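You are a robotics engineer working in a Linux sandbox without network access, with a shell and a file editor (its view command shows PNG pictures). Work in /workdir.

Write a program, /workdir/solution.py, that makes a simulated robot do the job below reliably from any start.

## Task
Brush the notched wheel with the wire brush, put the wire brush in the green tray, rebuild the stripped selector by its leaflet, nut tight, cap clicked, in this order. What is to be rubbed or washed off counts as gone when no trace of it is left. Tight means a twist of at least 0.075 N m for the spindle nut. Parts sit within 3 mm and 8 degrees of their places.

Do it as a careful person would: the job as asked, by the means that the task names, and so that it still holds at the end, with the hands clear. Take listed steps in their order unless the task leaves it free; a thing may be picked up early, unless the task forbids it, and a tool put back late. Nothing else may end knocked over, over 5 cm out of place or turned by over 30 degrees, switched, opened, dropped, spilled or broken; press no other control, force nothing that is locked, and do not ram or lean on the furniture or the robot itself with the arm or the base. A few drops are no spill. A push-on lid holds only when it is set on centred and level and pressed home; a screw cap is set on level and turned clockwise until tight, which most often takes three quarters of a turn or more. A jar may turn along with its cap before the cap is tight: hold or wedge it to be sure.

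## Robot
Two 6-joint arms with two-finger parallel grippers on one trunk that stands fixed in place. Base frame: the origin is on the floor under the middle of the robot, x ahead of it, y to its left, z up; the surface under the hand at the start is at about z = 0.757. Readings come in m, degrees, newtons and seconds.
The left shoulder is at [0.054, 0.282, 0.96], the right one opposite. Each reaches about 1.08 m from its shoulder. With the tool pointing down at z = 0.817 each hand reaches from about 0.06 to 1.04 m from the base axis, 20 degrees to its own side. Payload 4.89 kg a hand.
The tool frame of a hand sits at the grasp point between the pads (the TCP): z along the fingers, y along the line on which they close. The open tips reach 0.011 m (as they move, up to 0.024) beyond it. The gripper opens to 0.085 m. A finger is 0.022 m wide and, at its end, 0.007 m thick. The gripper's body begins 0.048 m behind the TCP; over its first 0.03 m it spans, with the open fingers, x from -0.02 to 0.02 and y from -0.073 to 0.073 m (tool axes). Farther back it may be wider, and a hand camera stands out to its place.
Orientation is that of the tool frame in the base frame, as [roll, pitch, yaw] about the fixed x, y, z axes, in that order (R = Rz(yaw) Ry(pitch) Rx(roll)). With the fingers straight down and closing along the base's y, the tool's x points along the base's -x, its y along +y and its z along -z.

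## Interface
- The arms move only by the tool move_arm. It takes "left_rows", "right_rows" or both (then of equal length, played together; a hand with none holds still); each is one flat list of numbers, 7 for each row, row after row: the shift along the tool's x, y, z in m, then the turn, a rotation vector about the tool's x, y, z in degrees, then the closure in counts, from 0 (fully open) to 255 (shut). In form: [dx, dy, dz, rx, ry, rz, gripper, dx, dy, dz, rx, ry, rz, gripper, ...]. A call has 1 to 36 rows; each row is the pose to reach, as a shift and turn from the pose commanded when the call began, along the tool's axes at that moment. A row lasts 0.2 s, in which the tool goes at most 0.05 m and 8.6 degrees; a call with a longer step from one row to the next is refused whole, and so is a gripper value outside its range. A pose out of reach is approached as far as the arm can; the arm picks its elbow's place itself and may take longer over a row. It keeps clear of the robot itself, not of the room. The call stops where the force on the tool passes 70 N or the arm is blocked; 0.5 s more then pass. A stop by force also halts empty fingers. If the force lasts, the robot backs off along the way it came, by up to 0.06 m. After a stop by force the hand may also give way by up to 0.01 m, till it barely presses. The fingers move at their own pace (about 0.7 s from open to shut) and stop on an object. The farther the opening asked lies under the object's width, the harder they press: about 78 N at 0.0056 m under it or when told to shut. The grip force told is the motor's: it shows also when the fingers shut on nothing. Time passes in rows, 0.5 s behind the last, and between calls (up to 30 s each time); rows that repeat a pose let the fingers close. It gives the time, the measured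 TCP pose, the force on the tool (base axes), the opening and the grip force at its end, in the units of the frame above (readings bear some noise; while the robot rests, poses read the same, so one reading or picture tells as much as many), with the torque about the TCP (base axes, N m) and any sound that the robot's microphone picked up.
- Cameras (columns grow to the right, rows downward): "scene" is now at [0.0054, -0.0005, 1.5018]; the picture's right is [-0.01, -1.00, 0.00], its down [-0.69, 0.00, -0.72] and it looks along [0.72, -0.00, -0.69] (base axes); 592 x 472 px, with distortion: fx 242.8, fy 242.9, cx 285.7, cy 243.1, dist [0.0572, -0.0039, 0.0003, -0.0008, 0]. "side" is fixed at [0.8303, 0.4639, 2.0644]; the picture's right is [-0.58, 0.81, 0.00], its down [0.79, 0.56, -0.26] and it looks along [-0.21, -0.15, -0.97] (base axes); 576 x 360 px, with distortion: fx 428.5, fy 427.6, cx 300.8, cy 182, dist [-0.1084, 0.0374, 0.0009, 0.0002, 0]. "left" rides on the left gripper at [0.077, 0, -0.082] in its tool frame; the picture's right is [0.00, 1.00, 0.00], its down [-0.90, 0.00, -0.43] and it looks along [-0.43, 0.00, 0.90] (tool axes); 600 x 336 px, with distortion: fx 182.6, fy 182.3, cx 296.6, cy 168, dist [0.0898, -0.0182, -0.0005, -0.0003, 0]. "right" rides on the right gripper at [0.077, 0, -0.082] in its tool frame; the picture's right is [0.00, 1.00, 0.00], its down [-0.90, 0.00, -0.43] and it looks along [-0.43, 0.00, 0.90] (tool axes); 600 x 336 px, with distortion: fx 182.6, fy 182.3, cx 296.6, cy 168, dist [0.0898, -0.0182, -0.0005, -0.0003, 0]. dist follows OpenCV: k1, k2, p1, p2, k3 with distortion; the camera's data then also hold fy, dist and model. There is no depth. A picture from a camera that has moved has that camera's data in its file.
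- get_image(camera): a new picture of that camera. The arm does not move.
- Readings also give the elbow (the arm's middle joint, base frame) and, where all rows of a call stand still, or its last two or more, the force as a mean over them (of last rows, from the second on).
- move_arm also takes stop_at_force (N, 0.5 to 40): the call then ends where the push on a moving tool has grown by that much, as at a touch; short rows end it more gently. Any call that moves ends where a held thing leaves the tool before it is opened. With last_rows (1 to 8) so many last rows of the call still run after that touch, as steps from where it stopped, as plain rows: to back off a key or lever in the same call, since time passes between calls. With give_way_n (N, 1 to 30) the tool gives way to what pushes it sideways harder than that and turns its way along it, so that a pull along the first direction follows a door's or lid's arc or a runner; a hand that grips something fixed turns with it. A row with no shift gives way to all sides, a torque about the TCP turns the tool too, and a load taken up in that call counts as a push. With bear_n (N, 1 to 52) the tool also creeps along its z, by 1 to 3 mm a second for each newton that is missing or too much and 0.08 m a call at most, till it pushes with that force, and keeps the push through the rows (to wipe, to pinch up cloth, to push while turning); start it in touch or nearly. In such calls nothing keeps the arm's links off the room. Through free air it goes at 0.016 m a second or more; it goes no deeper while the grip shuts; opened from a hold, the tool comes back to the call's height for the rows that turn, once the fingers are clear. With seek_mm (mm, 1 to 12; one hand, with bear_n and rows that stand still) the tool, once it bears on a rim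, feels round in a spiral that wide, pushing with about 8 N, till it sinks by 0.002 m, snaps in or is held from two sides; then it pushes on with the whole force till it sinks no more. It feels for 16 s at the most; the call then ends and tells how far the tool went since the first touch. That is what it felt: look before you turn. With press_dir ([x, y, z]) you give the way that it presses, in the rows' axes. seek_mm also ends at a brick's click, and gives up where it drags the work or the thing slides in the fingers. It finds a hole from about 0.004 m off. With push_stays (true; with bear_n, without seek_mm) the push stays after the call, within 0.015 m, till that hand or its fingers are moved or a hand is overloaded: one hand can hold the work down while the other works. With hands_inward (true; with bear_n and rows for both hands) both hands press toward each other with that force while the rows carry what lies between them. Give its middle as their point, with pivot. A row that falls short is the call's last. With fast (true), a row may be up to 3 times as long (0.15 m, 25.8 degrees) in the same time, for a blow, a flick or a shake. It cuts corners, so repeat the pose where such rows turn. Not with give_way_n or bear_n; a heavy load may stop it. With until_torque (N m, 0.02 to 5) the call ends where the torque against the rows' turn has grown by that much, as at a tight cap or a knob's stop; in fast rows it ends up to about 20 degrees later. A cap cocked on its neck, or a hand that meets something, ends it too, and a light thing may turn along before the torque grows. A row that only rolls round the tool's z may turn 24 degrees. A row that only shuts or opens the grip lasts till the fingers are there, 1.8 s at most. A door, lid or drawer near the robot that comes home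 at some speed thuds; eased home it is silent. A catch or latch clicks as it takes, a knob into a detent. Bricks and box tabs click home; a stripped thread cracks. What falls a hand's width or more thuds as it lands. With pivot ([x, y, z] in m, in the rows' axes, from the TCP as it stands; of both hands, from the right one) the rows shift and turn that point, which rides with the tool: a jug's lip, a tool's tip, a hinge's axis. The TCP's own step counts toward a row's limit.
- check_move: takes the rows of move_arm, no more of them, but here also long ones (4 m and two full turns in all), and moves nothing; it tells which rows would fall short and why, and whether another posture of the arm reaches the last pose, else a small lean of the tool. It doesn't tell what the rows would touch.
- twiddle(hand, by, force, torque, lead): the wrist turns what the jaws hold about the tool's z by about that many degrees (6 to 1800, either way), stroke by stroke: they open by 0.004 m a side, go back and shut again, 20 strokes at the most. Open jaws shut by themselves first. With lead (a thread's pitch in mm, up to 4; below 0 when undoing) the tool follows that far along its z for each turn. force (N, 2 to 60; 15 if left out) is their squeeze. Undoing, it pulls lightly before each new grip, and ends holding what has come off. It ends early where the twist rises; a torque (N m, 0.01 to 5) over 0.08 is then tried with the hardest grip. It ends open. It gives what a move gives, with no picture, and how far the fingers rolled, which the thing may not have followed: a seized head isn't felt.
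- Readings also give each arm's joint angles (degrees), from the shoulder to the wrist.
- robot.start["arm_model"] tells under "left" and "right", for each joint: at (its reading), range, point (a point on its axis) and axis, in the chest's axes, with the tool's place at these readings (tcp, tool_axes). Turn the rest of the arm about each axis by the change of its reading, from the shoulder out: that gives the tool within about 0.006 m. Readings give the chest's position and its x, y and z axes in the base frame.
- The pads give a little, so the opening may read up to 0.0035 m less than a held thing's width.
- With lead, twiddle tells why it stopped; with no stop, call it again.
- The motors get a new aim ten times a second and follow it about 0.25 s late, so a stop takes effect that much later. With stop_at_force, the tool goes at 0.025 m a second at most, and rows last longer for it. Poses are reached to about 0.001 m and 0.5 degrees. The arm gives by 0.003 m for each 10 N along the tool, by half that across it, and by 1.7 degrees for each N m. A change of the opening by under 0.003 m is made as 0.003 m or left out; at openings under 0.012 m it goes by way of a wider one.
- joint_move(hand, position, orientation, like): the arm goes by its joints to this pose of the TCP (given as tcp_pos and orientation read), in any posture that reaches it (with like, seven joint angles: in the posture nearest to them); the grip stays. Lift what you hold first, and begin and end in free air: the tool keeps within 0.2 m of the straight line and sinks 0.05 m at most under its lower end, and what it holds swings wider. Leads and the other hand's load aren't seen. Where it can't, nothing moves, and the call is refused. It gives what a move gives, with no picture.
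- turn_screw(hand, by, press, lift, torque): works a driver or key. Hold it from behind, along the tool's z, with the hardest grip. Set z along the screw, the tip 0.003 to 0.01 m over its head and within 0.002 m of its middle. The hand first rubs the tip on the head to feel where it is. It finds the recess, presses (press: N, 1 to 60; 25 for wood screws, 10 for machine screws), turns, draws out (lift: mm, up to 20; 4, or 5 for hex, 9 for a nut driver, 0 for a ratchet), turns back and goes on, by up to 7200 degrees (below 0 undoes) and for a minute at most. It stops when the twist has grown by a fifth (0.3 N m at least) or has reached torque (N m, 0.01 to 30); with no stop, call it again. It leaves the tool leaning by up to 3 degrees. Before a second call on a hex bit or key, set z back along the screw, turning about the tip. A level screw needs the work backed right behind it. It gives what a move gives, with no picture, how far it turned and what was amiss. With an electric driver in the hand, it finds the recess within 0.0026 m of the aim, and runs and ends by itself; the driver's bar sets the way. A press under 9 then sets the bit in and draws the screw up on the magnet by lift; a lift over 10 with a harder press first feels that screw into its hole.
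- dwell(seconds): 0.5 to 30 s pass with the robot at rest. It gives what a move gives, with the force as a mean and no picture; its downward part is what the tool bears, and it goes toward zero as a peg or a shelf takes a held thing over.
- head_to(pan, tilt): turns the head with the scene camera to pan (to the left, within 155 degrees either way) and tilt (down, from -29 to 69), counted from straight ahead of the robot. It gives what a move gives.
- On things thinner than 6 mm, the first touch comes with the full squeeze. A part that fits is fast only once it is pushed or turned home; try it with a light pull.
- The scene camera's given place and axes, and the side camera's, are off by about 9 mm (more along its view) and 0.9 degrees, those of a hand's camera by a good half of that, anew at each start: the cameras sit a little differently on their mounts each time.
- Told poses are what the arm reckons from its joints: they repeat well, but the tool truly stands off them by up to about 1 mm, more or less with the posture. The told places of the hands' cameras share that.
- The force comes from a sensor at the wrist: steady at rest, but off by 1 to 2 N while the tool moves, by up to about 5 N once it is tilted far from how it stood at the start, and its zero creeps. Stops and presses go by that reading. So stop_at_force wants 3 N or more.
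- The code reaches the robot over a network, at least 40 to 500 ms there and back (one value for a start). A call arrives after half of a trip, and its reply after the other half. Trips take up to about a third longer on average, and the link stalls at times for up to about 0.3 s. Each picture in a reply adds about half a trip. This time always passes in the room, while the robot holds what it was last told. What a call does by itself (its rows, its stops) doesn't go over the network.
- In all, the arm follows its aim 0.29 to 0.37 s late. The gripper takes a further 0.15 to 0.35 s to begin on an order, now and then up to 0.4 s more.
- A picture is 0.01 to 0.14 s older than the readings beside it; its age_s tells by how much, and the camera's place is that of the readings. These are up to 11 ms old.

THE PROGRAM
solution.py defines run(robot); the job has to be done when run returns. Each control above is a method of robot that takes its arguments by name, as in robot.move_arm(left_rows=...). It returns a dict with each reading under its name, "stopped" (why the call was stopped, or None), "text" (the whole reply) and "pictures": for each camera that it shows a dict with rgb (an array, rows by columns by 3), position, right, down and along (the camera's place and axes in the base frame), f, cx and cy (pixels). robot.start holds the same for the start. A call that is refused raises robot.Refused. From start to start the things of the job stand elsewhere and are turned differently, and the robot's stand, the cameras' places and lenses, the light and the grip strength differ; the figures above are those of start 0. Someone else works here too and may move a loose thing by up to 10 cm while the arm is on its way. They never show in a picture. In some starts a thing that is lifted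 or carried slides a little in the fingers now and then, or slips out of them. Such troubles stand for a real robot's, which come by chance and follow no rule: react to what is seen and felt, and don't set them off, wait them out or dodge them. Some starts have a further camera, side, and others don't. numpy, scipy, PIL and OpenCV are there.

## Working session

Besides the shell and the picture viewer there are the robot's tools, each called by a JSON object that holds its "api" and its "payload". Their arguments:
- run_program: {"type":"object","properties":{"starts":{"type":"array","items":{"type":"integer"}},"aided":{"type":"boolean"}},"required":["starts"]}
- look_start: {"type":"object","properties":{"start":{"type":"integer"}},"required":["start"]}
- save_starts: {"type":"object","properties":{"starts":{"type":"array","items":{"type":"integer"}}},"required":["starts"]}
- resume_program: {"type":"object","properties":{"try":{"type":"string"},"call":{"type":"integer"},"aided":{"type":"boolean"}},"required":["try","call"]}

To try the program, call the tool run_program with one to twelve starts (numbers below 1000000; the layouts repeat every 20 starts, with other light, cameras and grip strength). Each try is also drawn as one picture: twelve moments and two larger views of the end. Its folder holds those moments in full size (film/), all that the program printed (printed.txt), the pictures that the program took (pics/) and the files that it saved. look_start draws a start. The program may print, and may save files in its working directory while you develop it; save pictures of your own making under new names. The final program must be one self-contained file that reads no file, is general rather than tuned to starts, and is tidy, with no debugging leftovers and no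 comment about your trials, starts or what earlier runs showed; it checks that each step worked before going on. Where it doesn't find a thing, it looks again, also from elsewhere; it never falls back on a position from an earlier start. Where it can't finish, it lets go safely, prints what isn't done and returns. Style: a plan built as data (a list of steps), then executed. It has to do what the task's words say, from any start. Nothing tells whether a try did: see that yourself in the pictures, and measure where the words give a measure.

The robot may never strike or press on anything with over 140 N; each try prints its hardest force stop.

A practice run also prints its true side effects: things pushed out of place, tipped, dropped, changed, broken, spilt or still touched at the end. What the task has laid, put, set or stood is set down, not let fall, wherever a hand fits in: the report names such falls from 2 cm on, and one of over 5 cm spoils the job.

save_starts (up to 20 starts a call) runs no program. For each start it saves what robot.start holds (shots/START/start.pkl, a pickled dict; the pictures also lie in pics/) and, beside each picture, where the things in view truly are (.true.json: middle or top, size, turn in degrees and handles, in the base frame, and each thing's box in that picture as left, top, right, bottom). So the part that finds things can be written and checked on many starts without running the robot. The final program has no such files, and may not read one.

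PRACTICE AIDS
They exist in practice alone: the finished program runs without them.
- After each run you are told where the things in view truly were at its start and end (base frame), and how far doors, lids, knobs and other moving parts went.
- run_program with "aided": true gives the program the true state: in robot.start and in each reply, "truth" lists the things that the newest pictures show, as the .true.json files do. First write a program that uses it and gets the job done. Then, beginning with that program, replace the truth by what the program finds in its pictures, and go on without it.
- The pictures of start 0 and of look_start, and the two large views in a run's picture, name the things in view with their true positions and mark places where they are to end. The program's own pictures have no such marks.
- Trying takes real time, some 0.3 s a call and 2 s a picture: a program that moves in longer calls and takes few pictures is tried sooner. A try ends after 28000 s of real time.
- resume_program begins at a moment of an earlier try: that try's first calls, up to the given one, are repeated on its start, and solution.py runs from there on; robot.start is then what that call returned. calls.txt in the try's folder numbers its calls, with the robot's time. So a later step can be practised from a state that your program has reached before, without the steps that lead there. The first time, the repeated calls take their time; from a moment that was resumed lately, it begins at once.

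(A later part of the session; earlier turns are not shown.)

{"api": "run_program", "payload": {"starts": [0,5], "aided": true}}

```text
start 0: the program ran to its end; ended at 708 s after 396 calls; force stops 0; side effects: none; picture: runs/020_start0/film.png
truly, at the start (base frame, m): wire brush middle [0.933, -0.044, 0.772], turned 99.0 degrees; notched wheel middle [0.73, 0.054, 0.783], turned 92.0 degrees; green tray top [0.682, -0.328, 0.761], turned -81.0 degrees; shift arm middle [0.591, 0.217, 0.776], turned 29.0 degrees; selector spindle middle [0.74, -0.026, 0.799], turned -88.0 degrees; lever spring middle [0.659, 0.444, 0.773], turned 132.0 degrees; detent lever middle [0.75, 0.412, 0.772], turned -177.0 degrees; brass shoe middle [0.598, 0.114, 0.771], turned 14.0 degrees; cable adjuster middle [0.63, -0.026, 0.772], turned 2.0 degrees; cable adjuster middle [0.632, -0.09, 0.772], turned 2.0 degrees; spindle nut middle [0.658, 0.345, 0.771], turned 174.0 degrees; black pivot cap middle [0.731, 0.367, 0.771], turned 23.0 degrees; selector housing middle [0.723, 0.183, 0.811], turned -88.0 degrees; selector parts board middle [0.677, 0.171, 0.771], turned -88.0 degrees; green tray middle [0.682, -0.328, 0.764], turned -81.0 degrees; selector wheel middle [0.936, 0.402, 0.803], turned to 0.0 degrees (shut -36.0, open 36.0)
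truly, at the end (base frame, m): wire brush middle [0.933, -0.044, 0.772], turned 99.0 degrees; notched wheel middle [0.73, 0.054, 0.783], turned 92.0 degrees; green tray top [0.682, -0.328, 0.761], turned -81.0 degrees; shift arm middle [0.591, 0.217, 0.776], turned 29.0 degrees; selector spindle middle [0.74, -0.026, 0.799], turned -88.0 degrees; detent lever middle [0.75, 0.412, 0.772], turned -177.0 degrees; brass shoe middle [0.598, 0.114, 0.771], turned 14.0 degrees; cable adjuster middle [0.63, -0.026, 0.772], turned 2.0 degrees; cable adjuster middle [0.632, -0.09, 0.772], turned 2.0 degrees; domed hub cap middle [1.004, 0.093, 0.795], turned -88.0 degrees; steel strap middle [1.082, 0.089, 0.813], turned -43.0 degrees; flywheel side crankcase middle [0.979, 0.149, 0.785], turned -88.0 degrees; green tray middle [0.682, -0.328, 0.764], turned -81.0 degrees; selector housing middle [0.723, 0.183, 0.811], turned -88.0 degrees; scooter side panel middle [1.263, -0.104, 0.887], turned -88.0 degrees; rubber clog middle [0.982, -0.433, 0.791], turned -93.0 degrees
truly, parts that move: selector wheel turns from -36 (shut) to 36 (open) degrees: 0 at the start, 0 to 0 on the way, 0 at the end; roller lever turns from 0 (shut) to 18 (open) degrees: 0 at the start, 0 to 0 on the way, 0 at the end; degreaser spray trigger turns from 0 (shut) to 20 (open) degrees: -0 at the start, -0 to -0 on the way, -0 at the end; lever roller turns from 0 (shut) to 360 (open) degrees: 0.1 at the start, 0.1 to 0.1 on the way, 0.1 at the end
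brush the notched wheel: no hand can get at the wire brush
brush the notched wheel: no hand can get at the wire brush
brush the notched wheel: no hand can get at the wire brush
brush the notched wheel: no hand can get at the wire brush
brush the notched wheel: no hand can get at the wire brush

start 5: the program ran to its end; ended at 1991 s after 974 calls; force stops 0; side effects: gs tray was pushed out of place; picture: runs/020_start5/film.png
truly, at the start (base frame, m): wire brush middle [0.866, -0.458, 0.778], turned 141.0 degrees; notched wheel middle [0.732, -0.193, 0.789], turned 78.0 degrees; green tray top [0.608, -0.547, 0.768], turned -99.0 degrees; shift arm middle [0.64, -0.132, 0.782], turned 73.0 degrees; selector spindle middle [0.723, -0.267, 0.803], turned -102.0 degrees; lever spring middle [0.848, 0.213, 0.771], turned 177.0 degrees; detent lever middle [0.751, 0.234, 0.77], turned 112.0 degrees; brass shoe middle [0.808, 0.092, 0.778], turned -76.0 degrees; cable adjuster middle [0.624, -0.242, 0.778], turned -12.0 degrees; cable adjuster middle [0.612, -0.3, 0.778], turned -12.0 degrees; spindle nut middle [0.758, 0.084, 0.777], turned 136.0 degrees; black pivot cap middle [0.784, 0.134, 0.778], turned -44.0 degrees; green tray middle [0.608, -0.547, 0.771], turned -99.0 degrees; selector parts board middle [0.712, -0.075, 0.778], turned -102.0 degrees; selector housing middle [0.756, -0.075, 0.815], turned -102.0 degrees; piston middle [0.475, -0.751, 0.795], turned -72.0 degrees
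truly, at the end (base frame, m): wire brush middle [0.621, -0.645, 0.782], turned 69.0 degrees; notched wheel middle [0.548, -0.003, 0.773], turned -12.0 degrees; green tray top [0.62, -0.644, 0.768], turned -111.0 degrees; shift arm middle [0.716, -0.092, 0.805], turned -114.0 degrees; selector spindle middle [0.708, -0.289, 0.803], turned -96.0 degrees; lever spring middle [0.848, 0.213, 0.771], turned 177.0 degrees; detent lever middle [0.751, 0.234, 0.77], turned 112.0 degrees; brass shoe middle [0.804, 0.068, 0.778], turned -77.0 degrees; cable adjuster middle [0.61, -0.261, 0.778], turned -14.0 degrees; spindle nut middle [0.753, 0.061, 0.777], turned 134.0 degrees; black pivot cap middle [0.78, 0.111, 0.778], turned -46.0 degrees; selector housing middle [0.735, -0.1, 0.815], turned -114.0 degrees; selector parts board middle [0.703, -0.097, 0.778], turned -104.0 degrees; selector wheel middle [1.02, 0.084, 0.809], turned to 0.0 degrees (shut -36.0, open 36.0); domed hub cap middle [1.01, -0.232, 0.804], turned -102.0 degrees; gear selector middle [1.026, 0.084, 0.792], turned -82.0 degrees
truly, parts that move: roller lever turns from 0 (shut) to 18 (open) degrees: 0 at the start, 0 to 0 on the way, 0 at the end; selector wheel turns from -36 (shut) to 36 (open) degrees: 0 at the start, 0 to 0 on the way, 0 at the end; degreaser spray trigger turns from 0 (shut) to 20 (open) degrees: -0 at the start, -0 to -0 on the way, -0 at the end; lever roller turns from 0 (shut) to 360 (open) degrees: 0 at the start, 0 to 0 on the way, 0 at the end
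brush the notched wheel: the fingers met something at the notched wheel
brush the notched wheel: the notched wheel slipped from the fingers
slide in the shift arm: the shift arm slipped from the fingers
put in the spindle: the right hand was held up
put in the spindle: the right hand was held up
put in the spindle: the spindle is not to be found
put in the spindle: the right hand was held up
put in the spindle: the right hand was held up
```

```bash
cd /workdir; cut -c1-170 runs/020_start0/log.txt | head -24; echo; cut -c1-190 runs/020_start5/log.txt | sed -n '17,150p' | grep -v "TOUCH$"
```

```text
[0|0|c0] STEP 0 map the bench
[54|94|c16] STEP 1 find the parts
[93|140|c35]  along brush L1.61 [212.5 203.9   4.7] y-173 t2 rev 1.42
[93|140|c37]  along brush L0.72 [216.6 198.3   5.6] y-169 t2 rev 0.65
[93|140|c39]  along brush L0.79 [571.  199.6   5.9] y-13 t1 rev 0.73
[93|140|c40]  along brush L0.66 [102.5 168.6   6.1] y-162 t1 rev 0.65
[104|178|c42]  along brush L1.53 [111.9 187.7   5.3] y8 t3 rev 1.37
[113|192|c61]  search spindle L0.87 [362.2 -73.7  -3.3] y-168 t89 | arm 0.75 t90 | lever 0.65 t90
[123|225|c68]  search spindle L0.73 [142.3  47.3   4.4] y-114 t92 | arm 0.40 t180 | arm 0.38 t90
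[132|241|c76]  search spindle L0.90 [167.  122.8  -5.2] y-0 t90 | arm 0.74 t90 | lever 0.68 t90
[142|258|c87]  search wheel L1.47 [130.1   3.8  17.7] y162 t0 | spindle 0.83 t90 | arm 0.53 t180
[151|279|c91]  search shoe L1.94 [  64.6 -125.2    5.9] y101 t1 | shoe 1.12 t90
[160|291|c100]  search arm L2.16 [ -38.4 -129.    10.2] y117 t0 | arm 1.34 t180 | spindle 1.22 t90
[170|310|c104]  search nut L1.34 [-164.1  -56.9    5. ] y142 t2 | cap 0.70 t0 | lever 0.61 t180
[178|322|c107]  search cap L1.68 [-183.1   16.1    5.1] y90 t1 | cap 0.87 t90 | spring 0.79 t0
[187|334|c112]  search spring L1.29 [-262.7  -52.8    6.9] y90 t0 | cap 0.97 t0 | spring 0.61 t90
[196|352|c116]  search adjuster L1.73 [204.4 -99.    6.1] y0 t2 | shoe 0.71 t90 | shoe 0.51 t0
[204|363|c120]  search adjuster L1.61 [269.5 -98.6   6.1] y0 t2 | shoe 0.49 t90
[212|374|c122]  search lever L0.29 [ 220.1 -237.5    0.7] y-97 t92 | spring 0.24 t90 | nut 0.24 t90
[224|393|c129]  search arm L0.63 [74.4 47.9 16.5] y-147 t84 | spindle 0.46 t90 | lever 0.42 t90
[233|414|c140]  search arm L1.10 [328.7  22.9   0.7] y95 t89 | spindle 0.89 t90 | lever 0.62 t90
[242|438|c146]  search lever L0.99 [-229.2   37.3    5.4] y-88 t21 | lever 0.86 t180 | spindle 0.86 t90
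[251|455|c156]  search spindle L0.99 [-110.   108.6   -4. ] y5 t91 | arm 0.87 t90 | lever 0.64 t90
[260|475|c163]  search spindle L0.96 [-305.7    0.7   -2.1] y-179 t90 | arm 0.67 t90 | lever 0.63 t90

[197|385|c93]  search shoe L1.67 [-174.3   17.5    4.9] y-153 t0 | shoe 1.15 t90
[198|389|c93] STEP 2 brush the notched wheel
[209|408|c94]  confirm wheel L1.31 [120.4   3.1  15.3] y-162 t0 was wheel L1.23 [120.3   3.3  15.3] y-162 t0
[218|423|c95]  confirm brush L1.79 [352.  189.3   5.6] y-117 t0 was brush L1.73 [352.5 189.4   5. ] y-117 t1
[218|423|c95]  pick right brush L1.79 [352.  189.3   5.6] y-117 t0 grip (60, 0, 22) 180 0.0 0.0 open 25 cost 21 tilt 0
[221|429|c95]   rate 0.29 [352.9 190.5   5.6]
[224|436|c95]   gap 16.8 of 16.7
[236|456|c96]  confirm wheel L1.87 [120.7   3.   15.3] y-161 t0 was wheel L1.31 [120.4   3.1  15.3] y-162 t0
[236|456|c96]  pick left wheel L1.87 [120.7   3.   15.3] y-161 t0 grip (0, 0, 14.5) -18 0.0 0.0 open 28 cost 35 tilt 0
[239|460|c96]   rate 0.46 [120.5   3.   15.3]
[241|464|c96] !! brush the notched wheel: the fingers met something at the notched wheel
[247|483|c96]    touch [ -31.  -234.6    0.1] y0 gap 16.8 F [-0.6  1.1  2. ] Tz 0.04
[259|501|c102]  search wheel L1.33 [120.4   3.4  15.8] y162 t1
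[259|501|c102]  confirm wheel L1.33 [120.4   3.5  15.3] y162 t0 was wheel L1.87 [120.7   3.   15.3] y-161 t0
[259|501|c103]  plan_move cost 20 to wheel L1.33 [-237.8 -217.6    0. ] y120 t0 tool tilt 0
[259|501|c103]  pick right wheel L1.33 [120.4   3.5  15.3] y162 t0 grip (0, 0, 15) -20 0.0 0.0 open 28 cost 20 tilt 0
[262|512|c103]   rate 0.35 [120.3   3.4  15.3]
[265|519|c103]   gap 20.0 of 20.4
[268|528|c103]    touch [-256.2 -234.8   -9.4] y120 gap 20.0 F [-1.1  0.5 -1.3] Tz -0.01
[279|547|c110]  search wheel L1.81 [-236.8 -217.3    0.2] y138 t0
[279|547|c110]  confirm wheel L1.81 [-237.  -217.4    0. ] y138 t0 was wheel L0.00 [-237.8 -217.6    0. ] y120 t0
[288|571|c113]  along brush L2.15 [ -26.3 -217.5    6.5] y-0 t2 rev 1.61
[288|571|c113]  confirm brush L2.15 [ -26.4 -217.2    5.6] y-0 t0 was brush L0.00 [ -27.8 -217.6    5.6] y-0 t0
[288|571|c113]  pick right brush L2.15 [ -26.4 -217.2    5.6] y-0 t0 grip (60, 0, 22) 180 0.0 0.0 open 25 cost 19 tilt 0
[290|577|c113]   rate 0.36 [ -27.6 -216.5    5.6]
[293|584|c113]   gap 16.8 of 16.7
[304|603|c114]  confirm wheel L1.83 [-236.8 -217.4    0. ] y138 t0 was wheel L1.81 [-237.  -217.4    0. ] y138 t0
[304|603|c114]  pick left wheel L1.83 [-236.8 -217.4    0. ] y138 t0 grip (0, 0, 14.5) -18 0.0 0.0 open 28 cost 21 tilt 0
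[307|607|c114]   rate 0.51 [-236.9 -217.3    0. ]
[310|613|c114]    > move_arm stopped in row 5 (left hand): the held thing left the tool
[310|613|c114] !! brush the notched wheel: the notched wheel slipped from the fingers
[317|633|c115]    touch [ -29.7 -235.    -8.8] y-0 gap 16.8 F [0.1 0.3 0.7] Tz 0.04
[328|652|c122]  search wheel L1.81 [-236.5 -217.9    0.2] y138 t0
[328|652|c122]  confirm wheel L1.82 [-236.6 -217.9    0. ] y138 t0 was wheel L0.00 [-236.6 -217.4    0.1] y138 t0
[337|676|c125]  along brush L2.03 [ -27.5 -216.8    5.8] y0 t0 rev 1.61
[337|676|c125]  confirm brush L2.17 [ -27.6 -217.2    5.6] y-0 t0 was brush L0.00 [ -27.8 -217.6    5.6] y-0 t0
[337|676|c125]  pick right brush L2.17 [ -27.6 -217.2    5.6] y-0 t0 grip (60, 0, 22) 180 0.0 0.0 open 25 cost 19 tilt 0
[339|681|c126]   rate 0.39 [ -28.7 -216.5    5.6]
[342|688|c126]   gap 16.8 of 16.7
[353|709|c126]  confirm wheel L1.87 [-236.7 -218.     0. ] y138 t0 was wheel L1.82 [-236.6 -217.9    0. ] y138 t0
[353|709|c126]  pick left wheel L1.87 [-236.7 -218.     0. ] y138 t0 grip (0, 0, 14.5) -18 0.0 0.0 open 28 cost 21 tilt 0
[356|713|c126]   rate 0.48 [-236.7 -217.8    0. ]
[359|720|c127]   gap 20.4 of 20.4
[365|729|c127]   hold [0. 0. 0.] [0. 0. 0.]
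[369|737|c127]    touch [  -7.5 -132.5   74. ] y-90 gap 16.8 F [ 0.2 -0.2  2.2] Tz 0.04
[375|760|c127]    touch [  -8.2 -132.7   74.1] y-90 gap 16.8 F [0.3 0.4 1.9] Tz 0.05
[381|783|c127]    touch [  -7.9 -132.9   74.4] y-90 gap 16.8 F [0.4 0.3 2.8] Tz 0.07
[387|806|c127]    touch [  -8.7 -132.7   74.1] y-90 gap 16.8 F [0.5 0.2 1.2] Tz 0.05
[393|829|c127]    touch [  -8.7 -132.2   73.1] y-90 gap 16.8 F [-0.1 -0.1  1.9] Tz 0.02
[404|865|c127]    touch [ -29.4 -235.1   -8.8] y90 gap 20.4 F [ 0.1  0.6 -2.1] Tz 0.05
[407|870|c127] STEP 3 put the wire brush in the green tray
[417|886|c128]   hold [-1.25  0.    0.  ] [0. 0. 0.]
[419|895|c128]    touch [532.9 -45.8  -4.9] y-176 gap 16.8 F [ 0.  -0.1  0.3] Tz -0.01
[429|910|c131]  along brush L1.70 [493.1 -42.1   9.5] y-177 t1 rev 1.25
[429|910|c131]  confirm brush L1.70 [493.2 -41.8   8.8] y-176 t0 was brush L0.00 [493.3 -42.6   9.3] y-176 t0
[430|914|c131] STEP 4 slide in the shift arm
[438|925|c132]  confirm arm L1.74 [  80.2 -100.4    8.3] y174 t0 was arm L1.79 [  80.  -100.5    8.3] y174 t0
[438|925|c132]  pick right arm L1.74 [  80.2 -100.4    8.3] y174 t0 grip (0, -42, 4.5) 90 0.0 0.0 open 19 cost 47 tilt 0
[441|933|c132]   rate 0.37 [  80.1 -101.     8.3]
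[444|940|c132]   gap 11.2 of 11.1
[445|941|c132]    > move_arm stopped in row 2 (right hand): the held thing left the tool
[445|941|c132] !! slide in the shift arm: the shift arm slipped from the fingers
[455|957|c142]  search arm L1.85 [  80.5 -101.7    8.9] y174 t1 | arm 0.94 t180
[455|957|c142]  confirm arm L1.85 [  80.3 -101.7    8.3] y174 t0 was arm L0.00 [ 80.9 -99.5   8.4] y174 t0
[455|957|c143]  pick right arm L1.85 [  80.3 -101.7    8.3] y174 t0 grip (0, -42, 4.5) 90 0.0 0.0 open 19 cost 47 tilt 0
[458|975|c143]   rate 0.38 [  80.5 -102.1    8.3]
[461|981|c143]   gap 11.2 of 11.1
[471|998|c143]   rate 0.38 [ 0.1  1.4 41.7]
[471|998|c143]  housing moved [-0.22 -0.09] -0.10
[475|1004|c143]    touch [  0.4 -35.2  28.3] y-0 gap 11.2 F [-0.5  0.5  0.9] Tz -0.02
[477|1005|c143]   hold [-1.4  0.   0. ] [0. 0. 0.]
[480|1017|c143]    touch [ 0.3  2.6 29.8] y-0 gap 11.2 F [-3.4  1.1  0.1] Tz 0.0
[481|1018|c143]    touch [-0.1  2.9 29. ] y-0 gap 11.2 F [-3.5  1.3  0.3] Tz 0.01
[484|1023|c143] STEP 5 put in the spindle
[493|1033|c145]  search spindle L0.91 [211.4  55.6   3.4] y89 t89
[493|1033|c146]  confirm None was spindle L0.00 [194.6   9.7  30.3] y0 t0
[513|1059|c148]  search adjuster L0.13 [149.7   3.1   7.6] y91 t0 | shoe 0.13 t90 | lever 0.11 t90
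[521|1070|c150]  search lever L0.06 [227.6  24.6  10.4] y-79 t93 | shoe 0.06 t90 | shoe 0.05 t0
[530|1083|c158]  search spindle L0.75 [229.6  55.9   3.1] y90 t90 | arm 0.69 t90 | lever 0.58 t90
[539|1102|c159]  search lever L0.26 [ 102.3 -143.4    2.4] y-116 t10 | lever 0.26 t90 | lever 0.25 t180
[547|1112|c161]  search lever L0.11 [310.4 -66.6  -3. ] y-84 t90 | lever 0.09 t180 | cap 0.09 t90
[555|1122|c162]  search lever L0.04 [327.2   0.9   2.8] y-31 t171 | lever 0.04 t90 | lever 0.04 t0
[605|1196|c188]  search arm L0.72 [ 94.2 -40.    9.9] y-157 t86 | spindle 0.65 t90 | lever 0.48 t90
[615|1236|c190]  search nut L1.41 [-89.9 -33.5   4.1] y115 t1
[620|1250|c190] !! put in the spindle: the right hand was held up
[621|1251|c190] !! put in the spindle: the right hand was held up
[643|1289|c211]  search spindle L0.66 [ 93.8 -28.   11.7] y-51 t92 | arm 0.62 t90 | lever 0.57 t90
[652|1325|c212]  search nut L1.45 [-96.6 -32.2   4.3] y117 t1 | nut 0.43 t90
[660|1336|c215]  search shoe L1.73 [-113.9   16.2    5.2] y-155 t1 | shoe 1.16 t90
[670|1351|c218]  search cap L1.67 [-151.1  -15.7    4.3] y103 t1 | spring 0.96 t0 | cap 0.83 t90
[680|1372|c224]  search spindle L0.82 [160.9  71.5   2. ] y-10 t90 | arm 0.52 t180 | arm 0.50 t90
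[691|1392|c226]  search lever L0.63 [ -1.8 134.6   4.5] y81 t83 | lever 0.41 t180 | lever 0.34 t0
[700|1405|c231]  search spindle L0.37 [124.6  51.    4.6] y-52 t91 | arm 0.36 t0 | arm 0.31 t90
[710|1427|c232]  search lever L0.26 [-156.9   -5.     9.1] y128 t90 | lever 0.22 t180 | cap 0.19 t0
[758|1494|c260]  search spindle L0.99 [ 85.1 -52.7   6.2] y81 t91 | arm 0.82 t90 | arm 0.58 t180
[769|1537|c261]  search nut L1.31 [-96.5 -32.4   4.2] y116 t2
[778|1554|c272]  search spindle L0.95 [220.6  43.3   2.7] y-132 t90 | arm 0.60 t90 | arm 0.52 t0
[786|1575|c281]  search spindle L0.66 [152.8  45.    4.2] y95 t91 | arm 0.44 t90 | lever 0.35 t90
[794|1593|c286]  search adjuster L0.17 [201.5 -24.2   4.3] y92 t6 | arm 0.16 t90 | shoe 0.14 t90
[803|1614|c289]  search cap L1.78 [-150.4  -15.3    4.5] y100 t1 | spring 0.94 t0 | nut 0.72 t0
[811|1625|c293]  search shoe L1.66 [-113.4   16.5    4.9] y-155 t1 | shoe 1.10 t90
[820|1644|c305]  search spindle L0.98 [307.   41.4   3.8] y88 t90 | arm 0.90 t90 | lever 0.60 t90
[828|1666|c315]  search spindle L0.85 [359.7 -61.    8.6] y-2 t90 | arm 0.80 t90 | adjuster 0.62 t0
[877|1751|c344]  search spindle L0.72 [ 78.9 -33.2  21.4] y77 t90 | arm 0.63 t90 | arm 0.58 t180
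[886|1793|c348]  search cap L1.76 [-150.5  -15.2    4.1] y101 t1 | nut 0.72 t0
[895|1812|c359]  search arm L0.86 [ 361.3 -117.5    6.9] y-41 t79 | spindle 0.75 t90 | adjuster 0.57 t0
[905|1838|c360]  search nut L1.47 [-96.1 -31.9   4.3] y118 t1 | nut 0.50 t90
[914|1856|c372]  search spindle L1.03 [276.7  43.3   2.7] y85 t90 | arm 0.67 t90 | lever 0.45 t90
[922|1876|c374]  search spindle L0.88 [205.6  45.1   3. ] y89 t90
[922|1876|c374]  confirm None was spindle L1.03 [276.   41.9   5.1] y86 t90
[922|1876|c374] !! put in the spindle: the spindle is not to be found
[945|1919|c396]  search spindle L0.71 [ 80.  -33.1  20.9] y71 t91 | arm 0.52 t90 | spring 0.49 t90
[954|1954|c397]  search nut L1.13 [-96.4 -31.9   3.5] y119 t3
[962|1964|c399]  search shoe L1.69 [-113.4   16.5    4.9] y-155 t1 | shoe 1.14 t90
[970|1975|c402]  search cap L1.73 [-150.4  -15.3    4.6] y105 t0 | cap 0.88 t90 | nut 0.74 t0
[972|1986|c402] !! put in the spindle: the right hand was held up
[973|1989|c402] !! put in the spindle: the right hand was held up
[973|1989|c402] FAILED
[974|1991|c402] END 427 MB ['spindle']
```

View /workdir/runs/020_start5/film.png

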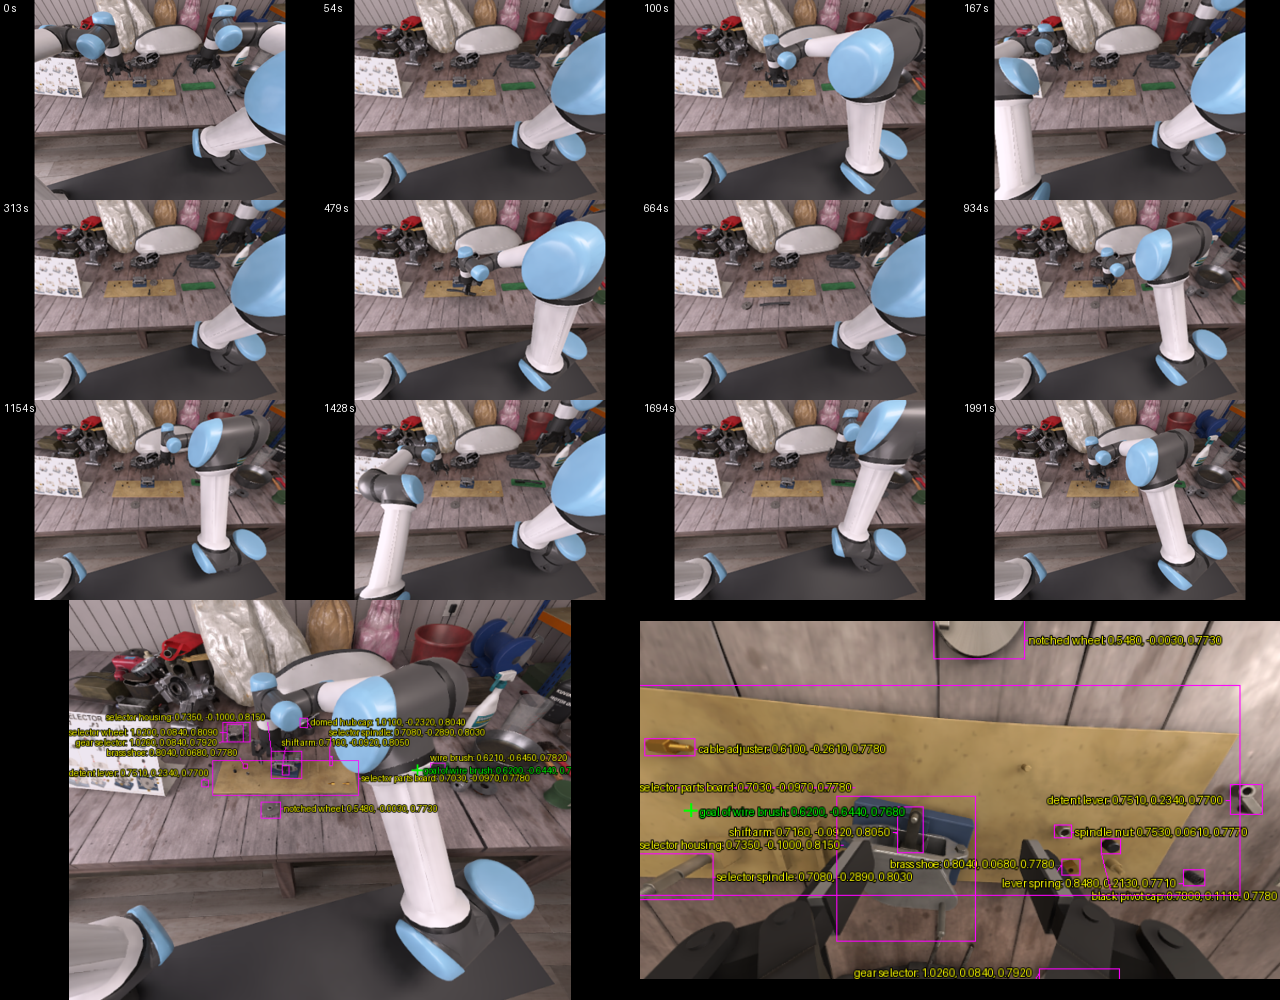

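```bash
cd /workdir && wc -l src/* x/* && cat build.sh cfg.json
```

```text
    95 src/00_base.py
   198 src/10_view.py
   262 src/20_model.py
    37 src/25_parts.py
   143 src/27_kinds.py
    36 src/30_find.py
    47 src/32_clutter.py
   199 src/34_search.py
   214 src/40_hand.py
   134 src/50_shop.py
   164 src/55_survey.py
   136 src/60_handle.py
   100 src/70_brush.py
   114 src/80_fit.py
    71 src/90_plan.py
    32 x/cal.py
    55 x/dbg.py
    32 x/e1.py
    22 x/e10.py
    21 x/e2.py
    41 x/e3.py
    18 x/e4.py
    18 x/e5.py
    21 x/e6.py
    19 x/e7.py
    42 x/e8.py
    26 x/e9.py
    77 x/trace.py
  2374 total
#!/bin/sh
cat src/*.py $@ > solution.py; python3 -m py_compile solution.py
{"last":7}
```

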